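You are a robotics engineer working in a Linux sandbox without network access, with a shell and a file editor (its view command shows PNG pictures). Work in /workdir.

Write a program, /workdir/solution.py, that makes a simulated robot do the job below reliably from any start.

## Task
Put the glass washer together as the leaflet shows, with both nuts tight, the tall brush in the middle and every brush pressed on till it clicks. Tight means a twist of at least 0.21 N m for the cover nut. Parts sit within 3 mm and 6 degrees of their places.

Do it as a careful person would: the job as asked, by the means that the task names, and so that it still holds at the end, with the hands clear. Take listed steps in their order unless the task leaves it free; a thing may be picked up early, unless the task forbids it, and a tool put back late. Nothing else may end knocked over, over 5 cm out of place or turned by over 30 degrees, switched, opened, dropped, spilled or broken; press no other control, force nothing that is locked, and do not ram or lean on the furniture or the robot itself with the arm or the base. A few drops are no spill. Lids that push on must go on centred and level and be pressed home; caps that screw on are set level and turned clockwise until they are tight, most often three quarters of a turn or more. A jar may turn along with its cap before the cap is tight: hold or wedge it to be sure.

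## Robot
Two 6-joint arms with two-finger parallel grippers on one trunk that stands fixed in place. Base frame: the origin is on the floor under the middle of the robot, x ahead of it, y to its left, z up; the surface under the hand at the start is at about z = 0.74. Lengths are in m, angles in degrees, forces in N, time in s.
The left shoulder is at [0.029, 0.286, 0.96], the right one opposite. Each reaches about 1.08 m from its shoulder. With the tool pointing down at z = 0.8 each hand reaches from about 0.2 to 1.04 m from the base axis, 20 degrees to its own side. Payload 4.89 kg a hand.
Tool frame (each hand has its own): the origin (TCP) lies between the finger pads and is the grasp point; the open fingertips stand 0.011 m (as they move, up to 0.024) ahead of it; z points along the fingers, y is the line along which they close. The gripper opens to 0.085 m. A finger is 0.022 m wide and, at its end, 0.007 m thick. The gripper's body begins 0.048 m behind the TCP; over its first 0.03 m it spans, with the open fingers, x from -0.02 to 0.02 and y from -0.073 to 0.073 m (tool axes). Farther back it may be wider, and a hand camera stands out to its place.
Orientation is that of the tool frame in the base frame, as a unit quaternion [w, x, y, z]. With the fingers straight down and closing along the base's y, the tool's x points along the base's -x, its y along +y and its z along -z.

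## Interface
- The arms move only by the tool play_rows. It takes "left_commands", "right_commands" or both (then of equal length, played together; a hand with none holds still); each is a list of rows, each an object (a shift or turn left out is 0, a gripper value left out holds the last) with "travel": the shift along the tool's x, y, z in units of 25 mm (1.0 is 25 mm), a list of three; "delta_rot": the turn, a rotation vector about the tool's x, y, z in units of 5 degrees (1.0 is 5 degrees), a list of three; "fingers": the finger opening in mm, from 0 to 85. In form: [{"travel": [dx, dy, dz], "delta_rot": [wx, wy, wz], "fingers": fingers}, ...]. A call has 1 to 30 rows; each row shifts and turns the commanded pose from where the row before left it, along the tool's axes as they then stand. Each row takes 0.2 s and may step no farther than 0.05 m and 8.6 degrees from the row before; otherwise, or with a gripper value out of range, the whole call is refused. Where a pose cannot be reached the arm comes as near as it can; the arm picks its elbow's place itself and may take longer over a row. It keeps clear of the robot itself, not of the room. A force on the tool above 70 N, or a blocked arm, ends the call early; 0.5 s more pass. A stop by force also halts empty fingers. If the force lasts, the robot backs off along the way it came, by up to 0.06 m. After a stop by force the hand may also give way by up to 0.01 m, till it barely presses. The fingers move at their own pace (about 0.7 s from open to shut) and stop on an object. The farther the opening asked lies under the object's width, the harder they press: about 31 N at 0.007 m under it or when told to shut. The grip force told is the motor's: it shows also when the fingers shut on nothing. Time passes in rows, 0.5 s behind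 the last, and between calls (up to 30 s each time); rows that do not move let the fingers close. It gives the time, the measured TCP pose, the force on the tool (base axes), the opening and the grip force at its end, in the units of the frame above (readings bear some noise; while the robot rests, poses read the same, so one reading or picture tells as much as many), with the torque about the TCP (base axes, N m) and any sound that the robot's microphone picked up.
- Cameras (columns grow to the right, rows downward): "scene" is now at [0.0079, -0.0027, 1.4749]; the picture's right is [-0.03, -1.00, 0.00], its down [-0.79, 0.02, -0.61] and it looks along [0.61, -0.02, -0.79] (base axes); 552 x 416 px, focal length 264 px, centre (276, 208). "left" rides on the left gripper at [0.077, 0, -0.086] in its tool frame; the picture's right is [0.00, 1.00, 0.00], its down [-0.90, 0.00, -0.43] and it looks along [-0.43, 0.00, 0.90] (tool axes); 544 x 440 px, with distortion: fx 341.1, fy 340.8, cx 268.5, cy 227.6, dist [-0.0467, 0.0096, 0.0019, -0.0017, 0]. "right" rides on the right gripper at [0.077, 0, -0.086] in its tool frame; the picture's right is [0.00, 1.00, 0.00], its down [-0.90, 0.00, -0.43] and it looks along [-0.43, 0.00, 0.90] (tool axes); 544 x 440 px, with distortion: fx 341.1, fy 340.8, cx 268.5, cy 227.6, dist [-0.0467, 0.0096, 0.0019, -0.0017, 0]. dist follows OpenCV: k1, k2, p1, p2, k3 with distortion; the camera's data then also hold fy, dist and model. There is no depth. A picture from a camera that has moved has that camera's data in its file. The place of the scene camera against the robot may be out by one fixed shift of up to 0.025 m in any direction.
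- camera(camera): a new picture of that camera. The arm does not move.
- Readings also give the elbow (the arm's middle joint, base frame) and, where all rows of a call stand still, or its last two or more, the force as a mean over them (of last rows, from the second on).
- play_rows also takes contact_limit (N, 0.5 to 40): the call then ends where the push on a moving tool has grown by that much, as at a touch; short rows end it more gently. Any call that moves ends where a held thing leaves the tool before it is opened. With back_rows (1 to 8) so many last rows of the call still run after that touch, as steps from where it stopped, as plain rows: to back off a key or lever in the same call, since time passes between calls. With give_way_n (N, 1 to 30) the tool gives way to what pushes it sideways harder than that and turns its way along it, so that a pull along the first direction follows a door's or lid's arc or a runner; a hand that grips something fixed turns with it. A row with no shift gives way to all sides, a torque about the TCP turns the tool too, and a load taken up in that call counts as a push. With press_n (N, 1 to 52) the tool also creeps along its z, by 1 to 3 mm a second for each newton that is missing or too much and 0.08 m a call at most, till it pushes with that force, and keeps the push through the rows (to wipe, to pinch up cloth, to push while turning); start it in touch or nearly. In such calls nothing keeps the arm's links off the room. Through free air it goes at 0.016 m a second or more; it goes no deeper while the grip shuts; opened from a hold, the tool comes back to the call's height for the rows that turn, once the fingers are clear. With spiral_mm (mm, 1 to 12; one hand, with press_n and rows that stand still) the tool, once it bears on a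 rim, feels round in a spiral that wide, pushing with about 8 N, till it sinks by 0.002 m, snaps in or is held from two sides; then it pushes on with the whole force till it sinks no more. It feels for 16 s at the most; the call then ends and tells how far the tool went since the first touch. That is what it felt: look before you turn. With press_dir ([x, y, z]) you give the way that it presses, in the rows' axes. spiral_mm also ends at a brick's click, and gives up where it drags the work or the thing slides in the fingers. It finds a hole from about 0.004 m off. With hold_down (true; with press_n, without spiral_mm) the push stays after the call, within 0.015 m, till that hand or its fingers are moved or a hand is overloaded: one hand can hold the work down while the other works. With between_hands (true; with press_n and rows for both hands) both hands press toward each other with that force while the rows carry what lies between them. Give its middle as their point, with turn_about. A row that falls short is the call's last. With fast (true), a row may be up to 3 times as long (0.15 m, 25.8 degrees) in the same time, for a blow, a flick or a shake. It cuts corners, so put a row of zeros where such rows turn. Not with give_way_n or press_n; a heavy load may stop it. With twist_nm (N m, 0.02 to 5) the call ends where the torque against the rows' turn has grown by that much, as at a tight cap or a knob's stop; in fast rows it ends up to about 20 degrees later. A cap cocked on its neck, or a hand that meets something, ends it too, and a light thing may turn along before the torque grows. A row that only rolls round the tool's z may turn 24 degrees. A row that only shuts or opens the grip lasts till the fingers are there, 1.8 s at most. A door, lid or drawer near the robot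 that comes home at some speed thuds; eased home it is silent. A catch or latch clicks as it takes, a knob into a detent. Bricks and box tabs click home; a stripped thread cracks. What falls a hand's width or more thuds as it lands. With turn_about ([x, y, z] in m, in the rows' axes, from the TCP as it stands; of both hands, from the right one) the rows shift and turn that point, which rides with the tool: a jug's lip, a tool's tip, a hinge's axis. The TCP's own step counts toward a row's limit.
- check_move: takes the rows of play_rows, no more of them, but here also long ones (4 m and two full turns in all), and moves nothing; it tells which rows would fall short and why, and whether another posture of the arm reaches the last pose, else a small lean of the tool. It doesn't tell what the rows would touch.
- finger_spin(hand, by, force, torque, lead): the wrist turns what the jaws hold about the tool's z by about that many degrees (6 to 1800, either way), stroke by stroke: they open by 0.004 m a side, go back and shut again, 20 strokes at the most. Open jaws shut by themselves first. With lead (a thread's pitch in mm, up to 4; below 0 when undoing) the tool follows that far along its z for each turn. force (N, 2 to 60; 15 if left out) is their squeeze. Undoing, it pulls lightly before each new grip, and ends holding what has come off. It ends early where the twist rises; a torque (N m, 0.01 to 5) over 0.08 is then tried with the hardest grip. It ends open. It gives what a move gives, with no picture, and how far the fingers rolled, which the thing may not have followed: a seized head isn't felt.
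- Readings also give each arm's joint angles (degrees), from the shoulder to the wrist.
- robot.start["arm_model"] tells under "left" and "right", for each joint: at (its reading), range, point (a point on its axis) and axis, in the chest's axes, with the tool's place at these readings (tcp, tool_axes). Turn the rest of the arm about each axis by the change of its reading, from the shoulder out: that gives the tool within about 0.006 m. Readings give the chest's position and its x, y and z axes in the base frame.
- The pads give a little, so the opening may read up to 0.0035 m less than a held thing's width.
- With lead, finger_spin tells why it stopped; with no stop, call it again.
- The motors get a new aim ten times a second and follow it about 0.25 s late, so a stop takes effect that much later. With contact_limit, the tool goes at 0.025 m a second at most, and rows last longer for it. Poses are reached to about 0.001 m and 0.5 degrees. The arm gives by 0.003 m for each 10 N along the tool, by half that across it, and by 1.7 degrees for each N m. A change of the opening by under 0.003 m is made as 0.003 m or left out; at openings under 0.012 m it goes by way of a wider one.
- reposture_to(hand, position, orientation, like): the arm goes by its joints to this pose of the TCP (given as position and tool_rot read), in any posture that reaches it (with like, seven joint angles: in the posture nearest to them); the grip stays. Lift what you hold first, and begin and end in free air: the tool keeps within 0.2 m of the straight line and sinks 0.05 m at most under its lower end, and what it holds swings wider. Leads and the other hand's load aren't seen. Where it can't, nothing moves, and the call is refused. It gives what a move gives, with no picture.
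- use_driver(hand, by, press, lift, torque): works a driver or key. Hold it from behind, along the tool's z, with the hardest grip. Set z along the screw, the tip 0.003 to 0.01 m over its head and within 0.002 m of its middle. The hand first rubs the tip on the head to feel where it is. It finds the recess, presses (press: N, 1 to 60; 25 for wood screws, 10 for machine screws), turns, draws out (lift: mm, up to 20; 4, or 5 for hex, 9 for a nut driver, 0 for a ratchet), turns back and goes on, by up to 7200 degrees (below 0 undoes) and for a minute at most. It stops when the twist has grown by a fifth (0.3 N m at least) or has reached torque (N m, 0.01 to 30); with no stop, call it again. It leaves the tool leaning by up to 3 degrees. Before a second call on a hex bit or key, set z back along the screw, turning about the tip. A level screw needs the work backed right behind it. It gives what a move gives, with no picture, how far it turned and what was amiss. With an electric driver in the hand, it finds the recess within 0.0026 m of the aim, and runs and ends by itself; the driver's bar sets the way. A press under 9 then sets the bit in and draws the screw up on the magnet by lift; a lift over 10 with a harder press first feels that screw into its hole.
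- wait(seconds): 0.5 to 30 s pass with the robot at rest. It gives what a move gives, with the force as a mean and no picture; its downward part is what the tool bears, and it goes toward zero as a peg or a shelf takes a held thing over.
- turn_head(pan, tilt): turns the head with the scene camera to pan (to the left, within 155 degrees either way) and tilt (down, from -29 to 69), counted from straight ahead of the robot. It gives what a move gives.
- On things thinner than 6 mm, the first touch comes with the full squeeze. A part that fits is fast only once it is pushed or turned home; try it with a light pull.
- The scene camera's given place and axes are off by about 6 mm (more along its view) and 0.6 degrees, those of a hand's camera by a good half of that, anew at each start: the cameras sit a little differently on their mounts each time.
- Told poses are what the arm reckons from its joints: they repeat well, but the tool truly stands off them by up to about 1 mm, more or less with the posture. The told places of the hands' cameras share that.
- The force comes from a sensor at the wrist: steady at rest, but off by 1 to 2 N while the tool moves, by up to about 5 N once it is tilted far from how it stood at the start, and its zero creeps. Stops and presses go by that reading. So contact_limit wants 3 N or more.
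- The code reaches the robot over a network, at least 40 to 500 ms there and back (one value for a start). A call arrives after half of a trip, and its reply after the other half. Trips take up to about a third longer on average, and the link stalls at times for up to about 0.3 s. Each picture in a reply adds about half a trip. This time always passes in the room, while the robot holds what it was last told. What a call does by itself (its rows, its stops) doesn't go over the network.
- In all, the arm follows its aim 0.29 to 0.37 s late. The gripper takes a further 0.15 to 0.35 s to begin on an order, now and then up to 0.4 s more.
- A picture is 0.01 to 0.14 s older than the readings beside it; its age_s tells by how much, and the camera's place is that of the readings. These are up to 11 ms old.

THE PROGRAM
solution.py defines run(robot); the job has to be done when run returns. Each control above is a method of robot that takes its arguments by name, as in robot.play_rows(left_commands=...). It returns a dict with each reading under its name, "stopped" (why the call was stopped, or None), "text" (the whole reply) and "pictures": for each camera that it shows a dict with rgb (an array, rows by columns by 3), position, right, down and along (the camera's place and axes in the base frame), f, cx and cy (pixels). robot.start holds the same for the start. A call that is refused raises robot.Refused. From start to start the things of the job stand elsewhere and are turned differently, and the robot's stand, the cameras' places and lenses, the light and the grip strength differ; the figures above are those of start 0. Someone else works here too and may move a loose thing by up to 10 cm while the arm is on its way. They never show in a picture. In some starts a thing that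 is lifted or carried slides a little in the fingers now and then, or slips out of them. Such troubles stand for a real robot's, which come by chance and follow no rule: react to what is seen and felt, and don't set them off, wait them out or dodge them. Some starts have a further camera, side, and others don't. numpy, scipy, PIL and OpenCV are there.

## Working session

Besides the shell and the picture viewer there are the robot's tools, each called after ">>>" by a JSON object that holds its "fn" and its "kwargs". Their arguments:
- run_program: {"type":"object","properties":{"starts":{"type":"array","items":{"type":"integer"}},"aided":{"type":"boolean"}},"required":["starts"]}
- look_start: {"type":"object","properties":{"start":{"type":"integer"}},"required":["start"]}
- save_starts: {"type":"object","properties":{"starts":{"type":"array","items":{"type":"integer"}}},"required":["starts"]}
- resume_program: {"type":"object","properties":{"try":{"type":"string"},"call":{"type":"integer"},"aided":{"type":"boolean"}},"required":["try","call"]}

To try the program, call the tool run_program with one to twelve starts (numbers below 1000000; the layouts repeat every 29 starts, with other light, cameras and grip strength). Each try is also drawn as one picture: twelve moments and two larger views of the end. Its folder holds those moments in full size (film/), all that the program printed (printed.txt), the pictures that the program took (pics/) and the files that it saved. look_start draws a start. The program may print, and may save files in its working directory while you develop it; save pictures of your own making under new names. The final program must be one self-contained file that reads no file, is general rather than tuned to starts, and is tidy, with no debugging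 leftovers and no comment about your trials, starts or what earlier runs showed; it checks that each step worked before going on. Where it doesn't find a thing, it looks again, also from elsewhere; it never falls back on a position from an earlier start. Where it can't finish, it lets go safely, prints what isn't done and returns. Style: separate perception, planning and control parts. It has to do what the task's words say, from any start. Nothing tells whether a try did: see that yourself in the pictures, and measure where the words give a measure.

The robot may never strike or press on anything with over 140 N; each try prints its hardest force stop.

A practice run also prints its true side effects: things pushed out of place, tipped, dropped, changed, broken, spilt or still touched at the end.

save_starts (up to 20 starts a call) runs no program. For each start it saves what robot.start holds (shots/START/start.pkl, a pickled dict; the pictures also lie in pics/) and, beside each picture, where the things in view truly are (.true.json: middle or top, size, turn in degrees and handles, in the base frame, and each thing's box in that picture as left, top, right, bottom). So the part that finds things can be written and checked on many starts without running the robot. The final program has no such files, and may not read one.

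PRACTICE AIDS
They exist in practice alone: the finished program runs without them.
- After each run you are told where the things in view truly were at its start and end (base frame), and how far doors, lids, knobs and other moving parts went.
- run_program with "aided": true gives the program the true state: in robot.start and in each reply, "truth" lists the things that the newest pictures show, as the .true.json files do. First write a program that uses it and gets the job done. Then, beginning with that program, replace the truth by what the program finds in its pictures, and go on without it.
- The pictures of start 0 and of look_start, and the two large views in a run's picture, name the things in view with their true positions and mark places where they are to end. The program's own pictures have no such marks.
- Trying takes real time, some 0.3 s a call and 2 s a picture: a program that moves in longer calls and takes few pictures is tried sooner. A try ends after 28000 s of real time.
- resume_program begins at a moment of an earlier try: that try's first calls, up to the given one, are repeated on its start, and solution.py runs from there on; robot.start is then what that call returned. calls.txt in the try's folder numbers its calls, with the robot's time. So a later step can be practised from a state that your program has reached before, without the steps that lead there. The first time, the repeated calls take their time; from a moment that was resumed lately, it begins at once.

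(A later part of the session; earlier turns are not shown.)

```bash
cd /workdir && cat src/p2b_search.py src/p3_planning.py
```

```text
# --------------------------------------------------------------------------------------
# Searching: the views are laid onto a level grid, and footprints are matched against it.
# --------------------------------------------------------------------------------------

CELL = 0.004
GRID = np.stack(np.meshgrid(np.arange(0.10, 1.20, CELL), np.arange(-0.85, 0.85, CELL), indexing="ij"), axis=-1)


@dataclass
class Stance:
    """A way in which a shape can rest on the table."""
    frame: Frame                # over the middle of the footprint, from the table's top
    footprint: np.ndarray
    level: float                # the height at which the footprint shows
    yaws: tuple = (0,)
    twins: tuple = (0,)         # turns that leave the footprint as it is, but not the thing


def stances(shape):
    flat, square = Frame([0, 0, 0]), range(0, 90, 6)
    if shape is LEAFLET:
        yield Stance(Frame([-0.006, 0, 0]), box((-0.004, 0.004), (-0.21, 0.21), [0]), 0.0, range(-40, 41, 2))
    elif shape is COVER:
        yield Stance(flat, shape.faces[0], 0.004, square, (0, 90))
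    elif shape is GEAR:
        yield Stance(flat, circle(0.034), 0.010)
    elif shape is NUT:
        yield Stance(flat, circle(0.014), 0.012)
    elif shape in BRUSHES:
        lying = Frame([-shape.height / 2, 0, BRUSH_RADIUS], turn("y", 90))
        footprint = box((0.005 - shape.height / 2, shape.height / 2 - 0.005), (-0.025, 0.025), [0])
        yield Stance(lying, footprint, BRUSH_RADIUS, range(0, 180, 12), (0, 180))
        yield Stance(flat, circle(0.024), 0.45 * shape.height)
    else:
        yield Stance(flat, shape.faces[0], shape.faces[-1][:, 2].max() - 0.004, square)


def paint_map(views, paint, z, others):
    """For each cell at that height: 1 if the views show the paint there, -1 if not, 0 if unseen."""
    points = np.dstack([GRID, np.full(GRID.shape[:2], z)])
    solids = [solid for other in others for solid in other.solids]
    votes, count = 0, 0
    for view in views:
        pixels = view.project(points)[0]
        shown = ~(view.hidden | view.silhouette(solids))
        votes = votes + view.sample(shown * (2.0 * view.painted[paint] - 1), pixels)
        count = count + view.sample(shown, pixels)
    return votes / np.maximum(count, 1)


def footprint_template(footprint, yaw):
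    half = int(np.linalg.norm(footprint[:, :2], axis=1).max() / CELL) + 6
    corners = (footprint @ turn("z", yaw).T)[:, 1::-1] / CELL + half
    inside = np.zeros((2 * half + 1,) * 2, np.uint8)
    cv2.fillConvexPoly(inside, cv2.convexHull(np.round(corners * 16).astype(np.int32)), 1, shift=4)
    distance = ndimage.distance_transform_edt(1 - inside)
    around = (distance > 1) & (distance <= 4)
    return (inside / inside.sum() - around / around.sum()).astype(np.float32) / 2


def proposals(shape, count, views, others):
    """Rough guesses at where that many things of the shape rest, and a few more."""
    for stance in stances(shape):
        evidence = paint_map(views, shape.paint, TABLE + stance.level, others)
        matches = np.array([cv2.filter2D(evidence, -1, footprint_template(stance.footprint, yaw),
                                         borderType=cv2.BORDER_CONSTANT) for yaw in stance.yaws])
        best = matches.max(axis=0)
        peaks = np.argwhere((best > 0.3) & (best == ndimage.maximum_filter(best, 9)))
        for i, j in sorted(peaks, key=lambda peak: -best[tuple(peak)])[:count + 10]:
            for extra in stance.twins:
                place = upright(*GRID[i, j], TABLE, stance.yaws[matches[:, i, j].argmax()] + extra)
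                yield Thing(shape, place @ stance.frame)


def overlapping(one, other):
    """Whether the middle of either lies within the other's footprint."""
    def covers(thing, point):
        hull = cv2.convexHull(np.vstack(thing.solids)[:, :2].astype(np.float32))
        return cv2.pointPolygonTest(hull, tuple(map(float, point[:2])), True) > -0.005
    return covers(one, other.middle) or covers(other, one.middle)


def fit_by_hand(guess, views, others):
    """Views are fitted together only where they agree: from one hand, with its camera calibrated."""
    exact, groups = guess.shape is not LEAFLET, {}
    for view in views:
        groups.setdefault(view.mount if exact and view.mount.error.any() else view, []).append(view)
    fits = [fit(guess, group, others, reach=0.012 if exact else 0.03) for group in groups.values()]
    seen = sum(thing.seen for thing in fits)
    score = sum(thing.score * thing.seen for thing in fits) / max(seen, 1e-9)
    return Thing(guess.shape, max(fits, key=lambda thing: thing.score * thing.seen).frame, score, seen)


def sureness(thing):
    return thing.score * thing.seen / (thing.seen + 0.15)


def search(wanted, views, known=(), hints=()):
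    """The things that the views show beside the known ones, of each shape as many as are wanted at most.

    Hints are further guesses to try. What is found in one paint masks the search in the next.
    """
    found = []
    for paint in PAINTS:
        others, shapes = [*known, *found], [shape for shape in wanted if shape.paint == paint]
        guesses = [hint for hint in hints if hint.shape in shapes]
        guesses += [guess for shape in shapes for guess in proposals(shape, wanted[shape], views, others)]
        fits = [fit_by_hand(guess, views, others) for guess in guesses]
        for thing in sorted(fits, key=sureness, reverse=True):
            wanting = sum(other.shape is thing.shape for other in found) < wanted[thing.shape]
            if wanting and sureness(thing) > 0.62 and not any(overlapping(thing, other) for other in [*known, *found]):
                found.append(thing)
    return found


# ======================================================================================
# Planning
# ======================================================================================

class Arm:
    """The kinematics of one arm, from the robot's own model."""
    LINK_RADIUS = 0.055
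    SPARE = np.radians([6.5] * 6 + [1.5])       # the joints keep this far from the ends of their ranges

    def __init__(self, start, side):
        model = start["arm_model"][side]
        chest = Frame(start["chest position"], np.array(start["chest axes"]).T)
        self.points = chest(model["point"])
        self.axes = np.array(model["axis"]) @ chest.axes.T
        self.tool = chest @ Frame(model["tcp"], np.array(model["tool_axes"]).T)
        self.yaw = pose_of(self.tool, 0.0)[3]
        self.limits = np.radians(np.array(model["range"]).T - model["at"])
        self.moving = self.axes.any(axis=1)
        self.readings = np.array(model["at"])
        self.refused = []       # poses that the robot could not reach after all

    def rough_yaw(self, readings):
        """The tool's yaw at these joint readings, good enough to count its whole turns."""
        return self.yaw + self.axes[[0, -1], 2] @ (readings - self.readings)[[0, -1]]

    def _forward(self, angles):
        """Joint places, joint axes, tool places and tool axes for rows of joint turns."""
        rotation, shift = np.tile(np.eye(3), (len(angles), 1, 1)), np.zeros((len(angles), 3))
        places, axes = [], []
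        for point, axis, angle in zip(self.points, self.axes, angles.T):
            places.append(rotation @ point + shift)
            axes.append(rotation @ axis)
            rotation = rotation @ Rotation.from_rotvec(np.outer(angle, axis)).as_matrix()
            shift = places[-1] - rotation @ point
        return np.stack(places, 1), np.stack(axes, 1), rotation @ self.tool.origin + shift, rotation @ self.tool.axes

    def solve(self, poses):
        """For each pose: whether the arm reaches it, and points along its forearm and wrist."""
        wanted = np.array([tool_frame(p).axes for p in poses])
        angles = np.zeros((len(poses), len(self.points)))
        angles[:, -1] = np.radians(poses[:, 3] - self.yaw) * self.axes[-1, 2]
        for _ in range(14):
            places, axes, tool, tool_axes = self._forward(angles)
            error = np.c_[poses[:, :3] - tool, Rotation.from_matrix(wanted @ tool_axes.swapaxes(1, 2)).as_rotvec()]
            slopes = np.concatenate([np.cross(axes, tool[:, None] - places), axes], axis=2)
            step = slopes @ np.linalg.solve(slopes.swapaxes(1, 2) @ slopes + 1e-4 * np.eye(6), error[..., None])
            angles += step[..., 0] / np.maximum(np.abs(step).max(axis=1) / 0.4, 1)
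        within = np.minimum(angles - self.limits[0], self.limits[1] - angles) > self.SPARE
        reached = (np.abs(error).max(axis=1) < 0.001) & within[:, self.moving].all(axis=1)
        for refused in self.refused:
            reached &= ~alike(poses, refused)
        joints = np.concatenate([places[:, 3:6], (tool - 0.24 * tool_axes[..., 2])[:, None]], axis=1)
        links = np.linspace(joints[:, :-1], joints[:, 1:], 8, axis=2)
        return reached, links.reshape(len(poses), -1, 3)


def body_of(gap, load=None):
    """Points on the hand and on its load, in the tool's frame."""
    hand = hand_points(round(gap, 3))
    return hand if load is None else np.vstack([hand, load.points[::3]])


def inland(point):
    """Whether what falls there stays on the table and within reach."""
    return 0.33 < point[0] < 0.85 and abs(point[1]) < 0.55


def ways(start, goal, height_cost):
    """Waypoints up, across and down, straight or by one corner, the cheapest first."""
    corners = np.vstack([circle(radius, centre=goal[:2], count=12) for radius in (0.2, 0.3)])
    options = []
    for z in np.arange(min(start[2], goal[2]), 1.25, 0.025):
        first, last = at_height(start, max(start[2], z)), at_height(goal, max(goal[2], z))
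        options.append((z, [start, first, last, goal]))
        for corner in filter(inland, corners):
            before, after = (np.linalg.norm(corner[:2] - end[:2]) for end in (start, goal))
            via = np.r_[corner[:2], (first + (last - first) * before / (before + after))[2:]]
            options.append((z, [start, first, via, last, goal]))

    def cost(option):
        z, way = option
        return np.linalg.norm(np.diff(way, axis=0)[:, :3], axis=1).sum() + height_cost * z + 0.05 * len(way)
    return [way for _, way in sorted(options, key=cost)]


def poses_along(way, shift, angle):
    """Poses after the first waypoint, no farther apart than that. Each leg has one at least."""
    poses = []
    for start, end in zip(way, way[1:]):
        count = max(np.linalg.norm(end[:3] - start[:3]) / shift, np.abs(end[3:] - start[3:]).sum() / angle, 1)
        poses += list(np.linspace(start, end, int(np.ceil(count)) + 1)[1:])
    return np.array(poses)


class Space:
    """The room that an arm has among some points."""
    AMPLE, CLEAR = 0.03, 0.022

    def __init__(self, arm, points):
        self.arm, self.tree = arm, cKDTree(points)

    def _distance(self, points, limit=AMPLE):
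        return np.minimum(self.tree.query(points, distance_upper_bound=limit)[0], limit).min(axis=-1)

    def _arm_room(self, poses):
        reached, links = self.arm.solve(poses)
        return reached, self._distance(links, self.AMPLE + Arm.LINK_RADIUS) - Arm.LINK_RADIUS

    def room(self, poses, body):
        """How near the arm and the body on its tool come to a point at these poses; -1 if out of reach."""
        reached, arm_room = self._arm_room(np.array(poses))
        return min(*arm_room, *(self._distance(tool_frame(p)(body)) for p in poses)) if reached.all() else -1.0

    def best(self, options):
        """Of (cost, poses, body, choice) options, the choice with the best balance of room and cost."""
        best, best_merit = None, -np.inf
        for cost, poses, body, choice in sorted(options, key=lambda option: option[0]):
            if -cost <= best_merit:
                break
            room = self.room(poses, body)
            merit = min(room / 0.015 - 1, 0) - cost
            if room > 0.002 and merit > best_merit:
                best, best_merit = choice, merit
        return best, best_merit

    def _risk(self, poses, needs, body, limit):
        """Grows with the room that is lacking along the poses. Not worked out beyond the limit."""
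        risk = 0.0
        for tool_pose, need in zip(poses[::-1], needs[::-1]):
            risk += (max(need - self._distance(tool_frame(tool_pose)(body)), 0) / 0.016) ** 2
            if risk >= limit:
                return risk
        reached, arm_room = self._arm_room(poses)
        under_way = np.linalg.norm(poses[:, :3] - poses[0, :3], axis=1) > 0.05
        return risk + np.sum(under_way & ~reached) + np.sum((np.maximum(needs - arm_room, 0) / 0.016) ** 2)

    def route(self, start, goal, body, height_cost):
        """The cheapest way that is clear, else the one most nearly so, else None.

        Near its ends a way needs no more room than those have themselves.
        """
        ends = np.array([start, goal])
        reached, arm_rooms = self._arm_room(ends)
        if not reached[1]:
            return None
        end_rooms = np.minimum([self._distance(tool_frame(end)(body)) for end in ends], arm_rooms)
        best, least = None, 1.0
        for way in ways(start, goal, height_cost):
            poses = poses_along(way, 0.02, 12)
            away = np.linalg.norm(poses[:, None, :2] - ends[:, :2], axis=2)
            needs = np.minimum((end_rooms - 0.002 + 0.15 * away).min(axis=1), self.CLEAR)
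            risk = self._risk(poses, needs, body, least)
            if risk < least:
                best, least = way[1:], risk
            if least < 0.05:
                break
        return best


# --------------------------------------------------------------------------------------
# Grips
# --------------------------------------------------------------------------------------

@dataclass
class Handling:
    """How a kind of part is held and put on."""
    width: float        # between the pads
    height: float       # of the grip from above, over the part's foot
    opening: float      # of the fingers on their way to it
    release: float      # of the fingers as they leave it on the washer
    entry: float        # this far above its seat, it meets the tip of its pin, stud or shaft
    rest: float         # it has gone on once it is less than this above its seat
    play: tuple         # how it may move between the fingers: shifts, then turns in radians


HANDLING = {GEAR: Handling(0.018, 0.037, 0.040, 0.036, 0.021, 0.007, (0.004, 0.001, 0.004, 0, 0, 0)),
            COVER: Handling(0.012, 0.031, 0.034, 0.030, 0.046, 0.008, (0.003, 0.001, 0.004, 0.02, 0.02, 0.02)),
            NUT: Handling(0.029, 0.0265, 0.046, 0.044, 0.017, 0.012, (0.003, 0.001, 0.003, 0, 0, 0)),
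            **{brush: Handling(0.052, brush.height - 0.022, 0.072, 0.066, 0.018, 0.0125,
                               (0.0015, 0.0005, 0.002, 0.005, 0.005, 0)) for brush in BRUSHES}}
SIDE_PLAY = (0.004, 0, 0.004, 0, 0.03, 0)
SIDE_GRIP = 0.070       # a lying brush is taken this far from its top, which leaves the top free
YAWS = np.arange(-195, 196, 15)


@dataclass
class Grip:
    """How a hand takes a thing: it comes along its fingers from `approach` away."""
    pose: np.ndarray
    opening: float
    approach: float

    @property
    def above(self):
        return advanced(self.pose, -self.approach)

    @property
    def way(self):
        return np.linspace(self.pose, self.above, 4)


def whole_turns(yaw, period=360):
    """The angles like this one that a wrist may have."""
    return [angle for angle in wrap(yaw, period) + period * np.arange(-2, 3) if abs(angle) < 250]


def grips(thing):
    """The ways to take a thing from the table, each with a cost. Leaning serves where room or reach is short."""
    handling = HANDLING[thing.shape]
    if thing.lies:
        leans = ((0, 0), (12, 0), (-12, 0), (0, 12), (0, -12))
        for shift, skew, lean, less in product((0, 0.012, 0.024), (0, -4, 4, -7, 7), leans, (0, 0.010)):
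            place = thing.frame([0, 0, thing.shape.height - SIDE_GRIP - shift]) + [0, 0, 0.002]
            cost = 5 * shift + abs(skew) / 25 + 0.6 * any(lean) + 10 * less
            for yaw in whole_turns(heading(thing.frame.axes[:, 2]) + skew):
                yield cost, Grip(pose(place, yaw, *lean), handling.opening - less, 0.075)
        return
    ribs, yaws = ((-0.07, 0.07), whole_turns(thing.frame.yaw, 180)) if thing.shape is COVER else ([0], YAWS)
    for rib, yaw, pitch in product(ribs, yaws, (0, -10, 10, -18, 18)):
        place = thing.frame([0, rib, handling.height + abs(pitch) / 8000])
        approach = 0.09 if thing.shape is COVER else 0.06
        yield abs(yaw) / 900 + abs(pitch) / 40, Grip(pose(place, yaw, pitch), handling.opening, approach)


def between_pads(load):
    """A brush shifted till its axis passes midway between the pads."""
    foot, axis = load.frame.origin, load.frame.axes[:, 2]
    nearest = foot - axis * np.dot(foot, axis)
    return Thing(load.shape, Frame(foot - nearest * [0, 1, 0], load.frame.axes))


def held_by_top(shape):
    return Thing(shape, Frame([0, 0, HANDLING[shape].height], turn("y", 180)))


def posing(load, target, yaw, pitch=0.0, roll=0.0):
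    """The tool pose, near those angles, that brings the load, given in the tool's frame, to the target."""
    axes = tool_frame(pose([0, 0, 0], yaw, pitch, roll)).axes
    axes = swung(axes @ load.frame.axes[:, 2], target.axes[:, 2]) @ axes
    if load.shape is COVER:
        axes = turn("z", wrap(target.yaw - heading(axes @ load.frame.axes[:, 0]), 180)) @ axes
    return pose_of(Frame(target.origin - axes @ load.frame.origin, axes), yaw)


def taking_pose(side, brush):
    """Where that hand takes a brush by its top, which the other hand holds slanting up toward it."""
    swing = heading(brush.frame.axes[:, 2]) - 90 * SIDES[side]
    return posing(held_by_top(brush.shape), brush.frame, swing, 0, -45 * SIDES[side])


# --------------------------------------------------------------------------------------
# The scene
# --------------------------------------------------------------------------------------

TABLE_TOP = box(np.arange(0.2, 1.1, 0.01), np.arange(-0.75, 0.75, 0.01), [TABLE])


class Scene:
    """What stands where, and which moves of the hands fit among it."""
    HANDOVER_GAP, HANDOVER_APPROACH = 0.080, 0.08

    def __init__(self):
        self.loose = []         # the things on the table, but for the washer
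        self.base = {}          # the washer's frame as each arm reckons it
        self.filled = []        # the seats that have their part
        self.failed = []        # the poses of grips that came to nothing

    def washer_shape(self, but=None):
        return washer_shape(*(seat for seat in self.filled if seat is not but))

    def washer(self, hand, but=None):
        return Thing(self.washer_shape(but), self.base[hand.side])

    def things(self, hand, but=None):
        washer = [self.washer(hand, but)] if self.base else []
        return [*washer, *(thing for thing in self.loose if thing is not but)]

    def stock(self):
        """How many things of each shape should be on the table."""
        return Counter([LEAFLET, self.washer_shape(), *(seat.shape for seat in SEATS if seat not in self.filled)])

    def move_washer(self, hand, frame):
        """Takes note that, as this hand reckons, the washer now stands there."""
        self.base = self.base or dict.fromkeys(SIDES, frame)
        old = self.base[hand.side]
        change = upright(*frame.origin, old.yaw + wrap(frame.yaw - old.yaw, 90)) @ old.inverse
        self.base = {side: change @ base for side, base in self.base.items()}

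    def seat_frame(self, hand, seat):
        return self.base[hand.side] @ seat.frame

    def space(self, hand, but=None, above=TABLE, further=()):
        points = np.vstack([np.zeros((0, 3)), *(thing.points for thing in self.things(hand, but)), *further])
        return Space(hand.arm, points[points[:, 2] >= above])

    def plan_route(self, hand, other, goal, gap):
        """A load is carried low, so that it comes to no harm if it falls."""
        space = self.space(hand, further=[TABLE_TOP, tool_frame(other.aim)(body_of(other.gap, other.load))])
        return space.route(hand.aim, goal, body_of(gap, hand.load), 8.0 if hand.load else 0.1)

    def plan_grip(self, hand, thing, like=None):
        """The best grip for that hand, and its merit; `like` is one to keep to if it still serves."""
        options = []
        for cost, grip in grips(thing):
            cost += 0.5 * sum(alike(grip.pose, failed) for failed in self.failed)
            cost += 0 if like is None else np.abs(grip.pose - like.pose) @ [2, 2, 0, 0.01, 0.01, 0.01]
            if thing.shape is not COVER or self._can_place(hand, thing, grip):
                options.append((cost, grip.way, body_of(grip.opening), grip))
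        return self.space(hand, thing).best(options)

    def _can_place(self, hand, thing, grip):
        load = Thing(thing.shape, tool_frame(grip.pose).inverse @ thing.frame)
        return self.plan_placing(hand, load, grip.pose[3], thing)[0] is not None

    def plan_pick(self, hands, shape):
        """Which thing of that shape to take next, with which hand and how."""
        plans = []
        for thing, hand in product([thing for thing in self.loose if thing.shape is shape], hands):
            grip, merit = self.plan_grip(hand, thing)
            across = max(-SIDES[hand.side] * thing.middle[1], -0.05)
            plans.append((merit - 3 * across - 0.2 * np.linalg.norm(hand.aim[:2] - thing.middle[:2]), thing, hand, grip))
        for _, thing, hand, grip in sorted(plans, key=lambda plan: -plan[0]):
            if grip and (thing.lies or self._can_place(hand, thing, grip)):
                return thing, hand, grip
        return None

    def plan_placing(self, hand, load, near_yaw, but=None):
        """The free seat for the load and the yaw at which the hand best sets it there, and their merit."""
        seats = [seat for seat in SEATS if seat.shape is load.shape and seat not in self.filled]
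        options = []
        for seat in seats if self.filled else seats[:1]:
            place = self.seat_frame(hand, seat)
            for yaw in whole_turns(posing(load, place, 0.0)[3], 180) if load.shape is COVER else YAWS:
                way = [raised(posing(load, place, yaw), height) for height in (0, 0.03, 0.06)]
                options.append(((abs(yaw - near_yaw) + abs(yaw)) / 900, way, body_of(HANDLING[load.shape].release), (seat, yaw)))
        return self.space(hand, but, TABLE + seats[0].frame.origin[2] + 0.002).best(options)

    def plan_tightening(self, hands, seat):
        """A hand, the first if it serves, and its pose round the nut, where it has room to turn."""
        plans = []
        for rank, hand in enumerate(hands):
            place = self.seat_frame(hand, seat)([0, 0, HANDLING[NUT].height + 0.0025])
            options = [(rank / 4 + abs(yaw - 15) / 900, [pose(place, yaw + by) for by in range(-185, 16, 25)],
                        body_of(HANDLING[NUT].opening), (hand, pose(place, yaw))) for yaw in YAWS]
            plans.append(self.space(hand, seat, TABLE + seat.frame.origin[2] + 0.002).best(options))
        return max(plans, key=lambda plan: plan[1])[0]

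    def plan_handover(self, giver, taker):
        """The giver's pose at a free spot low over the table, with the brush slanting up toward the taker."""
        def cost(spot):
            x, y, lift, swing = spot
            way = sum(np.linalg.norm(end[:2] - [x, y]) for end in (giver.aim, self.base[taker.side].origin))
            return way + abs(x - 0.58) + abs(y) + 8 * lift + abs(swing) / 150

        spaces = [self.space(hand, further=[TABLE_TOP]) for hand in (giver, taker)]
        bodies = body_of(self.HANDOVER_GAP, giver.load), body_of(self.HANDOVER_GAP)
        spots = product(np.arange(0.42, 0.8, 0.04), np.arange(-0.36, 0.37, 0.04), (0, 0.05, 0.12, 0.22), (0, -30, 30))
        for x, y, lift, swing in sorted(spots, key=cost):
            yaw = swing - 90 * SIDES[giver.side]
            brush = Thing(giver.load.shape, upright(x, y, TABLE + 0.045 + lift, yaw) @ Frame([0, 0, 0], turn("y", 45)))
            poses = posing(giver.load, brush.frame, yaw, 45), taking_pose(taker.side, brush)
            if all(space.room([p, advanced(p, -self.HANDOVER_APPROACH)], body) > Space.CLEAR
                   for space, p, body in zip(spaces, poses, bodies)):
                apart = Space(taker.arm, tool_frame(poses[0])(body_of(self.HANDOVER_GAP))).room(poses[1:], bodies[1])
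                return poses[0] if apart > 0.004 else None
        return None

    def plan_put_down(self, hand):
        """The pose that sets the load on the table at a free spot nearby, rather toward the middle."""
        load, yaw, options = hand.load, hand.aim[3], []
        body = body_of(HANDLING[load.shape].opening, load)
        axes = tool_frame(pose([0, 0, 0], yaw)).axes
        axis = axes @ load.frame.axes[:, 2]
        axes = swung(axis, axis * ([1, 1, 0] if load.lies else [0, 0, 1])) @ axes
        z = TABLE - (load.points @ axes[2]).min()
        for x, y in product(np.arange(0.38, 0.82, 0.03), np.arange(-0.51, 0.52, 0.03)):
            spot = pose_of(Frame([x, y, z], axes), yaw)
            cost = np.linalg.norm(spot[:2] - hand.aim[:2]) + 0.7 * np.hypot(x - 0.58, y)
            options.append((cost, [spot, raised(spot, 0.04)], body, spot))
        return self.space(hand).best(options)[0]
```

```bash
cd /workdir && cat src/p4_control.py
```

```text
# ======================================================================================
# Control
# ======================================================================================

class Trouble(Exception):
    """A step went wrong in a way that looking again and retrying may mend."""


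class Link:
    """The robot's calls, with its newest readings and the sounds heard so far."""

    def __init__(self, robot):
        self.robot, self.readings, self.sounds = robot, dict(robot.start), ""

    def call(self, name, **arguments):
        try:
            reply = getattr(self.robot, name)(**arguments)
        except self.robot.Refused as refusal:
            raise Trouble(f"the robot refused a call: {refusal}") from None
        self.readings.update(reply)
        self.sounds += str(reply.get("heard") or "")
        return reply


class Hand:
    """One arm with its gripper and camera.

    Rows continue from the commanded pose, which the robot does not report. `aim` is the
    estimate of it, kept true by the measured pose after each move.
    """
    ROW_SHIFT, ROW_TURN, CALL_ROWS = 0.045, 8.0, 30
    GIVE = 0.0004       # how far the aim lies beyond the tool for each newton of push

    def __init__(self, link, side):
        self.link, self.side = link, side
        self.arm = Arm(link.readings, side)
        self.aim = self.measured
        self.mount = Mount(link.readings["pictures"][side], tool_frame(self.aim))
        self.load = None        # the thing held, in the tool's frame

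    def _reading(self, name):
        return self.link.readings[f"{self.side}_{name}"]

    @property
    def measured(self):
        w, x, y, z = self._reading("tool_rot")
        frame = Frame(self._reading("position"), Rotation.from_quat([x, y, z, w]).as_matrix())
        return pose_of(frame, self.arm.rough_yaw(self._reading("joint angles")))

    @property
    def gap(self):
        return self._reading("finger_gap")

    @property
    def squeezes(self):
        return self._reading("grasp_force") > 8

    def holds(self, shape):
        return self.squeezes and -0.004 < self.gap - HANDLING[shape].width < 0.003

    def look(self):
        return View(self.link.call("camera", camera=self.side)["pictures"][self.side], self.mount, self.gap)

    def _rows(self, poses):
        frames = [tool_frame(p) for p in [self.aim, *poses]]
        changes = [before.inverse @ after for before, after in zip(frames, frames[1:])]
        return [{"travel": (change.origin / 0.025).tolist(),
                 "delta_rot": (Rotation.from_matrix(change.axes).as_rotvec(degrees=True) / 5).tolist()}
                for change in changes]

    def _play(self, rows, **options):
        """Tells why the rows ended early, or nothing if they did not."""
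        reply = self.link.call("play_rows", **{f"{self.side}_commands": rows}, **options)
        stop = reply["stopped"] or ("out of reach" if "out of reach" in reply["text"] else "")
        if stop:
            self.aim = self.measured
        return stop

    def _follow(self, waypoints, fingers=None, **options):
        """Plays the way through the waypoints, gently with a load. Tells why it ended early, if it did."""
        pace = 0.55 if self.load else 1.0
        poses = poses_along([self.aim, *waypoints], self.ROW_SHIFT * pace, self.ROW_TURN * pace)
        for first in range(0, len(poses), self.CALL_ROWS):
            part = poses[first:first + self.CALL_ROWS]
            rows = self._rows(part)
            if fingers is not None and first == 0:
                rows[0]["fingers"] = fingers * 1000
            stop = self._play(rows, **options)
            if stop == "out of reach":
                self.arm.refused.append(part[-1])
            if stop:
                return stop
            self.aim = part[-1]
        return ""

    def reaches(self, *waypoints):
        """Asks the robot whether the way is in reach, and remembers where it is not."""
        poses = poses_along([self.aim, *waypoints], 0.03, 15)
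        poses = poses[::-int(np.ceil(len(poses) / self.CALL_ROWS))][::-1]
        reply = self.link.call("check_move", **{f"{self.side}_commands": self._rows(poses)})
        short = re.search(r"would fall short\D*(\d+)", reply["text"])
        if short:
            self.arm.refused.append(poses[int(short[1]) - 1])
        return not short

    def move(self, *waypoints, fingers=None, tolerance=0.004):
        """Goes through free air, and mends the end pose if it is off by more than the tolerance."""
        for _ in range(3):
            stop = self._follow(waypoints, fingers)
            if stop:
                raise Trouble(f"the {self.side} hand did not get there: {stop}")
            if self.load and not self.squeezes:
                raise Trouble(f"the {self.side} hand has lost the {self.load.shape.name}")
            error = self.measured - self.aim
            shift, angle = np.linalg.norm(error[:3]), np.abs(error[3:]).max()
            self.aim = self.aim + error * np.repeat([1 if shift > 0.0013 else 0.35, 1 if angle > 0.7 else 0.35], 3)
            if shift < tolerance and angle < 0.7:
                return
            waypoints, fingers = waypoints[-1:], None

    def feel_to(self, goal, limit=5.0):
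        """Goes slowly in a straight line. Tells whether it touched something on the way."""
        start = self.aim
        stop = self._follow([goal], contact_limit=limit)
        if "force on the tool changed" in stop:
            way = goal - start
            self.aim = start + way * np.dot(self.measured[:3] - start[:3], way[:3]) / np.dot(way[:3], way[:3])
        elif stop:
            raise Trouble(f"the {self.side} hand was stopped: {stop}")
        return bool(stop)

    def back_out(self, distance):
        """Draws back along the fingers, as far as it can."""
        self._follow([advanced(self.aim, -distance)])

    def rise_to(self, z):
        """Goes straight up to that height, as far as it can."""
        if self.aim[2] < z:
            self._follow([at_height(self.aim, z)])

    def set_fingers(self, gap):
        """Whatever they held is no longer counted as a load."""
        self.load = None
        self._play([{"fingers": min(gap, OPEN) * 1000}])

    def grip(self, shape):
        """Shuts the fingers firmly on a thing of that shape. Tells whether they hold it."""
        self.set_fingers(HANDLING[shape].width - 0.010)
        return self.holds(shape)

    def press(self, force, rows=3, spiral=None):
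        """Presses straight down, feeling round for a hole if a spiral's width is given, and eases off."""
        options = {"spiral_mm": spiral * 1000} if spiral else {}
        if not self._play([{}] * rows, press_n=force, press_dir=(-tool_frame(self.aim).axes[2]).tolist(), **options):
            self.aim = raised(self.measured, -self.GIVE * force)
        self.ease()

    def ease(self):
        """Takes the downward push off the tool."""
        push = self._reading("force")[2]
        if push > 2:
            self.rise_to(self.aim[2] + self.GIVE * (push - 1))

    def screw(self, degrees, torque, pitch):
        """Turns what is between the fingers, clockwise for positive degrees. Tells whether it got that tight."""
        lead = np.sign(degrees) * pitch * 1000
        stop = self.link.call("finger_spin", hand=self.side, by=degrees, force=15, torque=torque, lead=lead)["stopped"] or ""
        self.aim = self.measured
        if "nothing" in stop:
            raise Trouble(f"the {self.side} hand has nothing to turn")
        return "rose to the torque" in stop
```

```bash
cd /workdir && cat src/p5_job.py; ls dev; cat dev/build.py; cat dev/lib.py
```

```text
# ======================================================================================
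# The job
# ======================================================================================

class Job:
    TRIES = 5
    NUT_TORQUE, NUT_PITCH = 0.32, 0.00125
    SURVEYS = [((0.40, 0.66), (0.44, 0.14), 0), ((0.30, 0.53, 0.74), (0.56, 0.30, 0.02), 0),
               ((0.36, 0.62), (0.50, 0.22, -0.06), -50)]        # the camera's x and y, the hand's yaw

    def __init__(self, robot):
        self.link = Link(robot)
        self.hands = [Hand(self.link, side) for side in SIDES]  # the one at work comes first
        self.scene = Scene()
        self.to_do = list(SEATS)
        self.ready = False

    # --- moving about ----------------------------------------------------------------

    def other(self, hand):
        return next(other for other in self.hands if other is not hand)

    def go(self, hand, goal, fingers=None, tolerance=0.004):
        """Moves a hand by a clear way that is in reach. Tells whether there is one."""
        for _ in range(4):
            way = self.scene.plan_route(hand, self.other(hand), goal, max(hand.gap, fingers or 0))
            if way is None:
                break
            if hand.reaches(*way):
                hand.move(*way, fingers=fingers, tolerance=tolerance)
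                return True
        return False

    def park(self, hand):
        homes = [pose([x, y * SIDES[hand.side], 1.10]) for x, y in ((0.40, 0.62), (0.48, 0.58), (0.55, 0.62))]
        if not alike(homes, hand.aim).any() and not any(self.go(hand, home, tolerance=0.01) for home in homes):
            raise Trouble(f"the {hand.side} hand cannot get out of the way")

    def set_to_work(self, hand):
        self.hands = [hand, self.other(hand)]
        self.park(self.hands[1])

    def travel(self, hand, goal, fingers=None):
        self.set_to_work(hand)
        if not self.go(hand, goal, fingers):
            raise Trouble(f"the {hand.side} hand finds no clear way")

    def views_from(self, hand, *places):
        """A picture from each place, which is a list of poses, if one of these is free."""
        self.set_to_work(hand)
        space = self.scene.space(hand)
        return [hand.look() for poses in places
                if any(space.room([p], body_of(OPEN)) > 0.02 and self.go(hand, p, OPEN, 0.01) for p in poses)]

    # --- finding things --------------------------------------------------------------

    def survey(self, number):
        """Pictures of the whole table; each number has its own places."""
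        xs, ys, yaw = self.SURVEYS[number % len(self.SURVEYS)]
        views = []
        for hand in list(self.hands):
            sign = SIDES[hand.side]
            spots = [(x, y * sign, 1.18) for row, y in enumerate(ys) for x in xs[::(-1) ** row]]
            views += self.views_from(hand, *([viewing_pose(spot, 0, yaw * sign, -15)] for spot in spots))
        return views

    def take_stock(self, views, first=0):
        """Finds everything anew in the views of a survey, and makes the others while anything is missing."""
        scene = self.scene
        hints = scene.things(self.hands[0])
        found = [thing for thing in hints if thing.shape is LEAFLET]
        for number in range(len(self.SURVEYS)):
            missing = scene.stock() - Counter(thing.shape for thing in found)
            if missing:
                found += search(missing, self.survey(first + number) if number else views, found, hints)
        LOG("stock", self, found)
        scene.loose = [thing for thing in found if thing.shape is not scene.washer_shape()]
        if len(scene.loose) == len(found):
            raise Trouble("the base is not to be seen")
        washer = next(thing for thing in found if thing not in scene.loose)
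        scene.move_washer(self.hands[0], washer.frame)

    def view_washer(self, hand, *angles):
        """Pictures of the washer from nearby, one for each yaw and pitch."""
        middle = self.scene.base[hand.side]([0, 0, 0.03])
        return self.views_from(hand, *([viewing_pose(middle, distance, yaw, pitch) for distance in (0.26, 0.30, 0.34, 0.40)]
                                       for yaw, pitch in angles))

    def get_ready(self):
        """Finds the base, calibrates both cameras on it, and then finds the rest."""
        scene = self.scene
        for hand in self.hands:
            hand.rise_to(1.08)
        views = self.survey(0)
        own = {hand: [view for view in views if view.mount is hand.mount] for hand in self.hands}
        for hand in self.hands:
            hand.mount.balance(own[hand])
        self.take_stock(views)
        bases, close = {}, []
        for hand in list(self.hands):
            sign = SIDES[hand.side]
            around = self.view_washer(hand, (70 * sign, 0), (0, -25), (0, 15), (-70 * sign, 10), (-140 * sign, -10))
            base = calibrate(hand.mount, scene.washer(hand), around + own[hand])
            base = fit(base, around, reach=0.002)
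            LOG("calibrated", hand, base)
            if not base.shows(0.85, 1.2):
                raise Trouble("the base is not where it was seen")
            bases[hand.side] = base.frame
            close += around
        self.take_stock(views + close)
        quarter = turn_to_studs(base, close)
        scene.base = {side: frame @ quarter for side, frame in bases.items()}
        self.ready = True

    def inspect(self, seat=None):
        """Sees where the washer stands now, and that this seat has its part. Brushes are felt instead."""
        scene, first, missed = self.scene, self.hands[0], 0
        for hand, near in [(first, first.aim[3]), (first, 50), (first, -50), (self.other(first), 0)]:
            across_corner = near + wrap(scene.base[hand.side].yaw + 45 - near, 90)
            for view in self.view_washer(hand, (across_corner, 0)):
                washer = fit_washer(scene.washer(hand), view, scene.loose)
                LOG("washer", hand, self, washer)
                if washer.shows(0.8, 0.15):
                    scene.move_washer(hand, washer.frame)
                    if seat is None or seat.shape in BRUSHES:
                        return
                    place = scene.seat_frame(hand, seat)
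                    part = fit(Thing(seat.shape, place), [view], reach=0.008)
                    LOG("part", hand, self, seat, part)
                    if part.shows(0.45, 0.25) and np.linalg.norm(part.frame.origin - place.origin) < 0.008:
                        return
                    missed += 1
        if missed:
            scene.filled.remove(seat)
        raise Trouble(f"{seat.name} is not in its place" if missed else "the base is not where it was")

    # --- taking ----------------------------------------------------------------------

    def close_in(self, hand, thing, grip):
        """Hovers over the thing till the grip planned and the thing as seen from there agree."""
        for _ in range(4):
            self.travel(hand, grip.above, grip.opening)
            seen = fit(thing, [hand.look()], self.scene.things(hand, thing))
            LOG("pre", hand, thing, seen, grip)
            if not seen.shows(0.6, 0.2):
                raise Trouble(f"the {thing.shape.name} is not where it was seen")
            thing.frame, planned = seen.frame, grip
            grip = self.scene.plan_grip(hand, thing, planned)[0]
            if grip is None:
                break
            if np.abs(grip.pose - planned.pose) @ [1, 1, 0, 0.0005, 0.001, 0.001] < 0.008 and grip.opening == planned.opening:
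                return grip
        raise Trouble(f"the {thing.shape.name} cannot be gripped")

    def take(self, hand, thing, grip):
        grip = self.close_in(hand, thing, grip)
        hand.move(advanced(grip.above, 0.01), tolerance=0.001)
        if not hand.reaches(grip.pose) or hand.feel_to(grip.pose) or not hand.grip(thing.shape):
            raise Trouble(f"the {thing.shape.name} was not gripped")
        if thing.shape in BRUSHES:
            hand.load = between_pads(Thing(thing.shape, tool_frame(hand.measured).inverse @ thing.frame))
        else:
            view = hand.look()
            seen = fit(thing, [view], self.scene.things(hand, thing), reach=0.006)
            LOG("gripped", hand, thing, seen, view)
            if seen.score < 0.45:
                raise Trouble(f"the {thing.shape.name} is not between the fingers as it should be")
            hand.load = Thing(thing.shape, view.tool.inverse @ seen.frame)
        self.scene.loose.remove(thing)

    def pick(self, shape):
        """Takes up a thing of that shape. Returns the hand that has it."""
        plan = self.scene.plan_pick(self.hands, shape)
        if plan is None:
            raise Trouble(f"no {shape.name} is to be seen within reach")
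        thing, hand, grip = plan
        try:
            self.take(hand, thing, grip)
        except Trouble:
            self.scene.failed.append(grip.pose)
            raise
        hand.move(raised(hand.aim, 0.025))
        return hand

    def check_load(self, hand):
        """Sees how the load sits in the fingers now. Returns the picture."""
        view, load = hand.look(), hand.load
        seen = fit_load(load, view, SIDE_PLAY if load.lies else HANDLING[load.shape].play)
        LOG("held", hand, load, seen, view)
        if seen.score < 0.45 or not hand.holds(load.shape):
            raise Trouble(f"the {load.shape.name} does not sit in the fingers as it should")
        if load.shape is not GEAR or np.linalg.norm((seen.frame.origin - load.frame.origin) / [1.8, 1.8, 3]) > 0.001:
            hand.load = seen
        if (load.frame.inverse @ seen.frame).tilt > 11:
            raise Trouble(f"the {load.shape.name} has swung round between the pads")
        return view

    def hand_over(self, giver):
        """Passes a brush held by its side to the other hand, which takes it by its top."""
        taker, shape = self.other(giver), giver.load.shape
        gap, approach = Scene.HANDOVER_GAP, Scene.HANDOVER_APPROACH
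        giving = self.scene.plan_handover(giver, taker)
        if giving is None:
            raise Trouble("there is no room to hand the brush over")
        self.travel(giver, giving)

        def taking():
            return taking_pose(taker.side, Thing(shape, tool_frame(giver.measured) @ giver.load.frame))
        if not self.go(taker, advanced(taking(), -approach), gap):
            raise Trouble(f"the {taker.side} hand finds no way to the brush")
        self.check_load(giver)
        taker.move(advanced(taking(), 0.01 - approach), tolerance=0.001)
        if taker.feel_to(taking()) or not taker.grip(shape):
            raise Trouble("the brush was not handed over")
        taker.load = held_by_top(shape)
        giver.set_fingers(gap)
        giver.move(advanced(giver.aim, -approach))
        return taker

    # --- putting on ------------------------------------------------------------------

    def hover(self, hand, seat, yaw):
        """Brings the load right over its seat. Returns the pose at which it would be seated."""
        scene, entry = self.scene, HANDLING[seat.shape].entry
        self.travel(hand, raised(posing(hand.load, scene.seat_frame(hand, seat), yaw), entry + 0.015))
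        view = self.check_load(hand)
        washer = fit(scene.washer(hand), [view], [*scene.loose, Thing(seat.shape, view.tool @ hand.load.frame)])
        LOG("base", hand, self, washer)
        shift = np.linalg.norm(washer.frame.origin - scene.base[hand.side].origin)
        if washer.seen > 0.1 and (washer.score < 0.4 or (washer.score > 0.85 and shift > 0.005)):
            raise Trouble("the base is not where it was")
        seated = posing(hand.load, scene.seat_frame(hand, seat), yaw)
        hand.move(raised(seated, entry + 0.010), tolerance=0.0006)
        return seated

    @staticmethod
    def slide_on(hand, seated):
        """Lowers the load, feeling for its pin, stud or shaft if it bears on it. Tells whether it went on."""
        rest, spirals = seated[2] + HANDLING[hand.load.shape].rest, 0
        for _ in range(6):
            if not hand.feel_to(at_height(hand.aim, seated[2] - 0.012)):
                return False
            LOG("touch", hand, seated)
            before = hand.measured[2]
            if before < rest:
                return True
            hand.press(8)
            LOG("push", hand, seated)
            if hand.measured[2] > max(before - 0.002, rest):
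                if spirals == 2:
                    return False
                hand.press(8, spiral=0.005)
                LOG("spiral", hand, seated)
                spirals += 1
                if np.linalg.norm(hand.measured[:2] - seated[:2]) > 0.007:
                    return False
        return False

    def click(self, hand):
        """Presses a brush on till it clicks. Tells whether it did, or else holds against a light pull."""
        for force in (22, 30, 38):
            hand.press(force, rows=6)
            LOG("press", hand)
            if "snap" in self.link.sounds:
                return True
        return hand.feel_to(raised(hand.aim, 0.006), limit=4)

    def put_on(self, shape):
        """Fetches a part of that shape and leaves it on a seat, which is returned."""
        hand = self.pick(shape)
        if hand.load.lies:
            hand = self.hand_over(hand)
        plan = self.scene.plan_placing(hand, hand.load, hand.aim[3])[0]
        if plan is None:
            raise Trouble(f"there is no room to put the {shape.name} on")
        seat, yaw = plan
        for _ in range(3):
            seated = self.hover(hand, seat, yaw)
            self.link.sounds = ""
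            if self.slide_on(hand, seated) and (shape not in BRUSHES or self.click(hand)):
                hand.ease()
                hand.set_fingers(HANDLING[shape].release)
                self.scene.filled.append(seat)
                hand.move(raised(hand.aim, 0.075))
                return seat
            hand.move(at_height(hand.aim, seated[2] + HANDLING[shape].entry + 0.015))
        raise Trouble(f"{seat.name} does not go on")

    def get_round(self, hand, spot):
        hand.move(raised(spot, 0.035), fingers=HANDLING[NUT].opening, tolerance=0.001)
        if hand.feel_to(spot):
            raise Trouble("the fingers do not get round the nut")

    def is_down(self, hand, spot, seat):
        """Feels for the top of a nut with the fingertips."""
        gap = 0.012
        down = self.scene.seat_frame(hand, seat).origin[2] + NUT.height + fingertip(gap)
        hand.move(at_height(spot, down + 0.018))
        hand.set_fingers(gap)
        touched = hand.feel_to(at_height(spot, down - 0.005))
        height = hand.measured[2] - down
        LOG("top", hand, touched, round(height * 1000, 1))
        hand.move(at_height(spot, down + 0.045))
        return touched and height < 0.003

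    def tighten(self, seat):
        """Screws a nut down. One that jams before it is down is undone by a turn for the next try."""
        plan = self.scene.plan_tightening(self.hands, seat)
        if plan is None:
            raise Trouble(f"there is no room to turn {seat.name}")
        hand, spot = plan
        self.travel(hand, raised(spot, 0.05), HANDLING[NUT].opening)
        self.get_round(hand, spot)
        for _ in range(12):
            tight = hand.screw(360, self.NUT_TORQUE, self.NUT_PITCH)
            LOG("screw", hand, spot)
            hand.move(spot, fingers=HANDLING[NUT].opening, tolerance=0.001)
            if tight and self.is_down(hand, spot, seat):
                return
            if tight:
                self.get_round(hand, spot)
                hand.screw(-360, 2 * self.NUT_TORQUE, self.NUT_PITCH)
                break
        raise Trouble(f"{seat.name} does not get tight on the cover")

    def next_step(self):
        if not self.ready:
            self.get_ready()
            return
        begun = [seat for seat in self.to_do if seat in self.scene.filled]
        seat = begun[0] if begun else self.put_on(self.to_do[0].shape)
        self.inspect(seat)
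        if seat.shape is NUT:
            self.tighten(seat)
            self.inspect(seat)
        self.to_do.remove(seat)
        LOG("done", self.hands[0], seat)

    # --- recovering ------------------------------------------------------------------

    def put_down(self, hand):
        if not hand.load.lies:
            hand.back_out(0.06)
        spot = self.scene.plan_put_down(hand)
        if spot is None:
            raise Trouble(f"there is no room to put the {hand.load.shape.name} down")
        self.travel(hand, raised(spot, 0.03))
        hand.feel_to(raised(spot, -0.012))
        hand.set_fingers(HANDLING[hand.load.shape].opening)
        hand.back_out(0.06)

    def free_hands(self):
        """Draws the hands back, and sets what they still hold on the table."""
        for hand in sorted(self.hands, key=lambda hand: hand.load is not None):
            if hand.load and hand.squeezes:
                self.put_down(hand)
            elif hand.load or hand.aim[2] < 0.98:
                hand.set_fingers(hand.gap + 0.012 if hand.squeezes else hand.gap)
                hand.back_out(0.06)
            hand.rise_to(0.98)

    def recover(self, attempt):
        self.free_hands()
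        if self.ready:
            self.take_stock(self.survey(attempt), attempt)
            self.inspect()

    def assemble(self):
        failures = 0
        while self.to_do:
            try:
                if failures:
                    self.recover(failures - 1)
                self.next_step()
                failures = 0
            except Trouble as trouble:
                LOG("TROUBLE", trouble)
                failures += 1
                if failures == self.TRIES:
                    raise

    def stand_back(self, hand):
        """Leaves the hand well clear of the washer, facing it."""
        base = self.scene.base.get(hand.side)
        if base is None or not self.go(hand, viewing_pose(base.origin, 0.62, -70 * SIDES[hand.side], 12), OPEN, 0.01):
            self.park(hand)

    def clear_away(self):
        for _ in range(2):
            with suppress(Trouble):
                self.free_hands()
        for hand in self.hands:
            with suppress(Trouble):
                self.stand_back(hand)


def run(robot):
    job = Job(robot)
    try:
        job.assemble()
    except Trouble as trouble:
        print(f"Gave up because {trouble}. Not done: {', '.join(seat.name for seat in job.to_do)}.")
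    job.clear_away()
build.py
cam0.py
collect.py
colstat.py
dump.py
fit0.py
he0_L.npy
he0_R.npy
hooks.py
layouts.pkl
layouts.py
lib.py
meas.py
sheet.py
stats.py
sum.py
t_c.py
t_c2.py
t_cal.py
t_cal2.py
t_cal3.py
t_g.py
t_held.py
t_held2.py
t_paint.py
t_paint2.py
t_plan.py
t_survey.py
t_survey2.py
tmp_view.py
x_reach.py
xlib.py
import sys,glob,re
src=''.join(open(f).read() for f in sorted(glob.glob('/workdir/src/p*.py'),key=lambda f:f.replace('_','0')))
if 'final' in sys.argv: src=re.sub(r'^ *LOG\(.*\n','',src,flags=re.M)
else:
    src+=open('/workdir/dev/hooks.py').read()
    for f in sys.argv[1:]: src+='\n'+open(f).read()
compile(src,'solution.py','exec'); open('/workdir/solution.py','w').write(src); print(len(src.splitlines()),'lines')
import pickle,glob,sys,time,os
for _f in sorted(glob.glob('/workdir/src/p*.py'), key=lambda f: f.replace('_','0')):
    exec(compile(open(_f).read(),_f,'exec'))
np.set_printoptions(suppress=True, precision=4, linewidth=170)
BASE=washer_shape()
KIT=Scene().stock()
NAMES={'glass washer base':BASE,'brush gear':GEAR,'gear cover':COVER,'tall brush':TALL_BRUSH,'short brush':SHORT_BRUSH,'cover nut':NUT,'leaflet':LEAFLET}
def rtool(r,side):
    w,x,y,z=r[f'{side}_tool_rot']; return Frame(r[f'{side}_position'],Rotation.from_quat([x,y,z,w]).as_matrix())
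def true_thing(t):
    sh=NAMES[t['name']]; c=t['centre']
    if sh in BRUSHES and c[2]<0.775:
        R=turn('z',t['yaw'])@turn('y',90); return Thing(sh,Frame(np.array([c[0],c[1],0.766])-R[:,2]*sh.height/2,R))
    if sh is LEAFLET:
        f=upright(c[0],c[1],TABLE,t['yaw']+90); return Thing(sh,f.nudged([-0.0965,0,0,0,0,0]))
    return Thing(sh,upright(c[0],c[1],TABLE,t['yaw']))
def load(f):
    d=pickle.load(open(f,'rb')); st=d['start']
    M={s:Mount(st['pictures'][s],rtool(st,s)) for s in SIDES}
    for s in d['shots']: s['view']=View(s['pic'],M[s['side']],s['gap'])
    for s in SIDES: M[s].balance([x['view'] for x in d['shots'] if x['side']==s and x['tag']=='survey'])
    d['M']=M; d['true']=[true_thing(t) for t in d['things']]; return d
def overlay(v,things=(),sc=1,reach=0.003,mask=True,others=()):
    im=cv2.resize(v.rgb[...,::-1],None,fx=sc,fy=sc,interpolation=cv2.INTER_CUBIC)
    P=lambda p:tuple(np.round((p+0.5)*sc-0.5).astype(int))
    if mask:
        cs,_=cv2.findContours(cv2.resize(v.hidden.astype(np.uint8),None,fx=sc,fy=sc),cv2.RETR_LIST,cv2.CHAIN_APPROX_SIMPLE); cv2.drawContours(im,cs,-1,(255,0,255),1)
    for t in things:
        e=v.edges(t,reach,v.hidden|v.silhouette([s for o in others for s in o.solids],1))
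        if e is None: continue
        px=v.project(t.frame(e.points))[0]
        for p,q,f in zip(px,e.pixels,e.found):
            cv2.circle(im,P(p),1,(0,0,255),-1)
            if f: cv2.circle(im,P(q),0 if sc<2 else 1,(0,255,0),-1)
    return im
def sheet(ims,cols,out='/tmp/s.png',sc=1,rot=True):
    ims=[cv2.resize(i[::-1,::-1] if rot else i,None,fx=sc,fy=sc,interpolation=cv2.INTER_AREA) for i in ims]
    ims=[cv2.resize(i,ims[0].shape[1::-1]) for i in ims]
    while len(ims)%cols: ims.append(np.zeros_like(ims[0]))
    cv2.imwrite(out,np.vstack([np.hstack(ims[k:k+cols]) for k in range(0,len(ims),cols)]))
def crop(v,im,t,size,sc):
    c=v.project(t.middle)[0]*sc; return cv2.getRectSubPix(im,(size,size),(float(c[0]),float(c[1])))
SH={s.name:s for s in KIT}
def LOG(*a): pass
def loadrun(name):
    d=pickle.load(open(glob.glob(f'/workdir/runs/*{name}')[-1]+'/data.pkl','rb')); M={}
    for s,(o,a,e,w) in d['mounts'].items():
        m=Mount.__new__(Mount); m.on_tool=Frame(o,a); m.error=e; m.white=w; M[s]=m
    V=[]
    for s in d['shots']:
        o,a=s['told']; v=View(dict(rgb=s['rgb'],position=o,right=a[:,0],down=a[:,1],along=a[:,2],f=s['focal'][0],fy=s['focal'][1],cx=s['centre'][0],cy=s['centre'][1],dist=s['dist']),M[s['side']],s['gap'])
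        v.side=s['side']; v.truth=s['truth']; v.load=s['load'] and Thing(SH[s['load'][0]],Frame(*s['load'][1:])); V.append(v)
    d['V']=V; d['M']=M; d['base']={s:Frame(*f) for s,f in d['base'].items()}; return d
```

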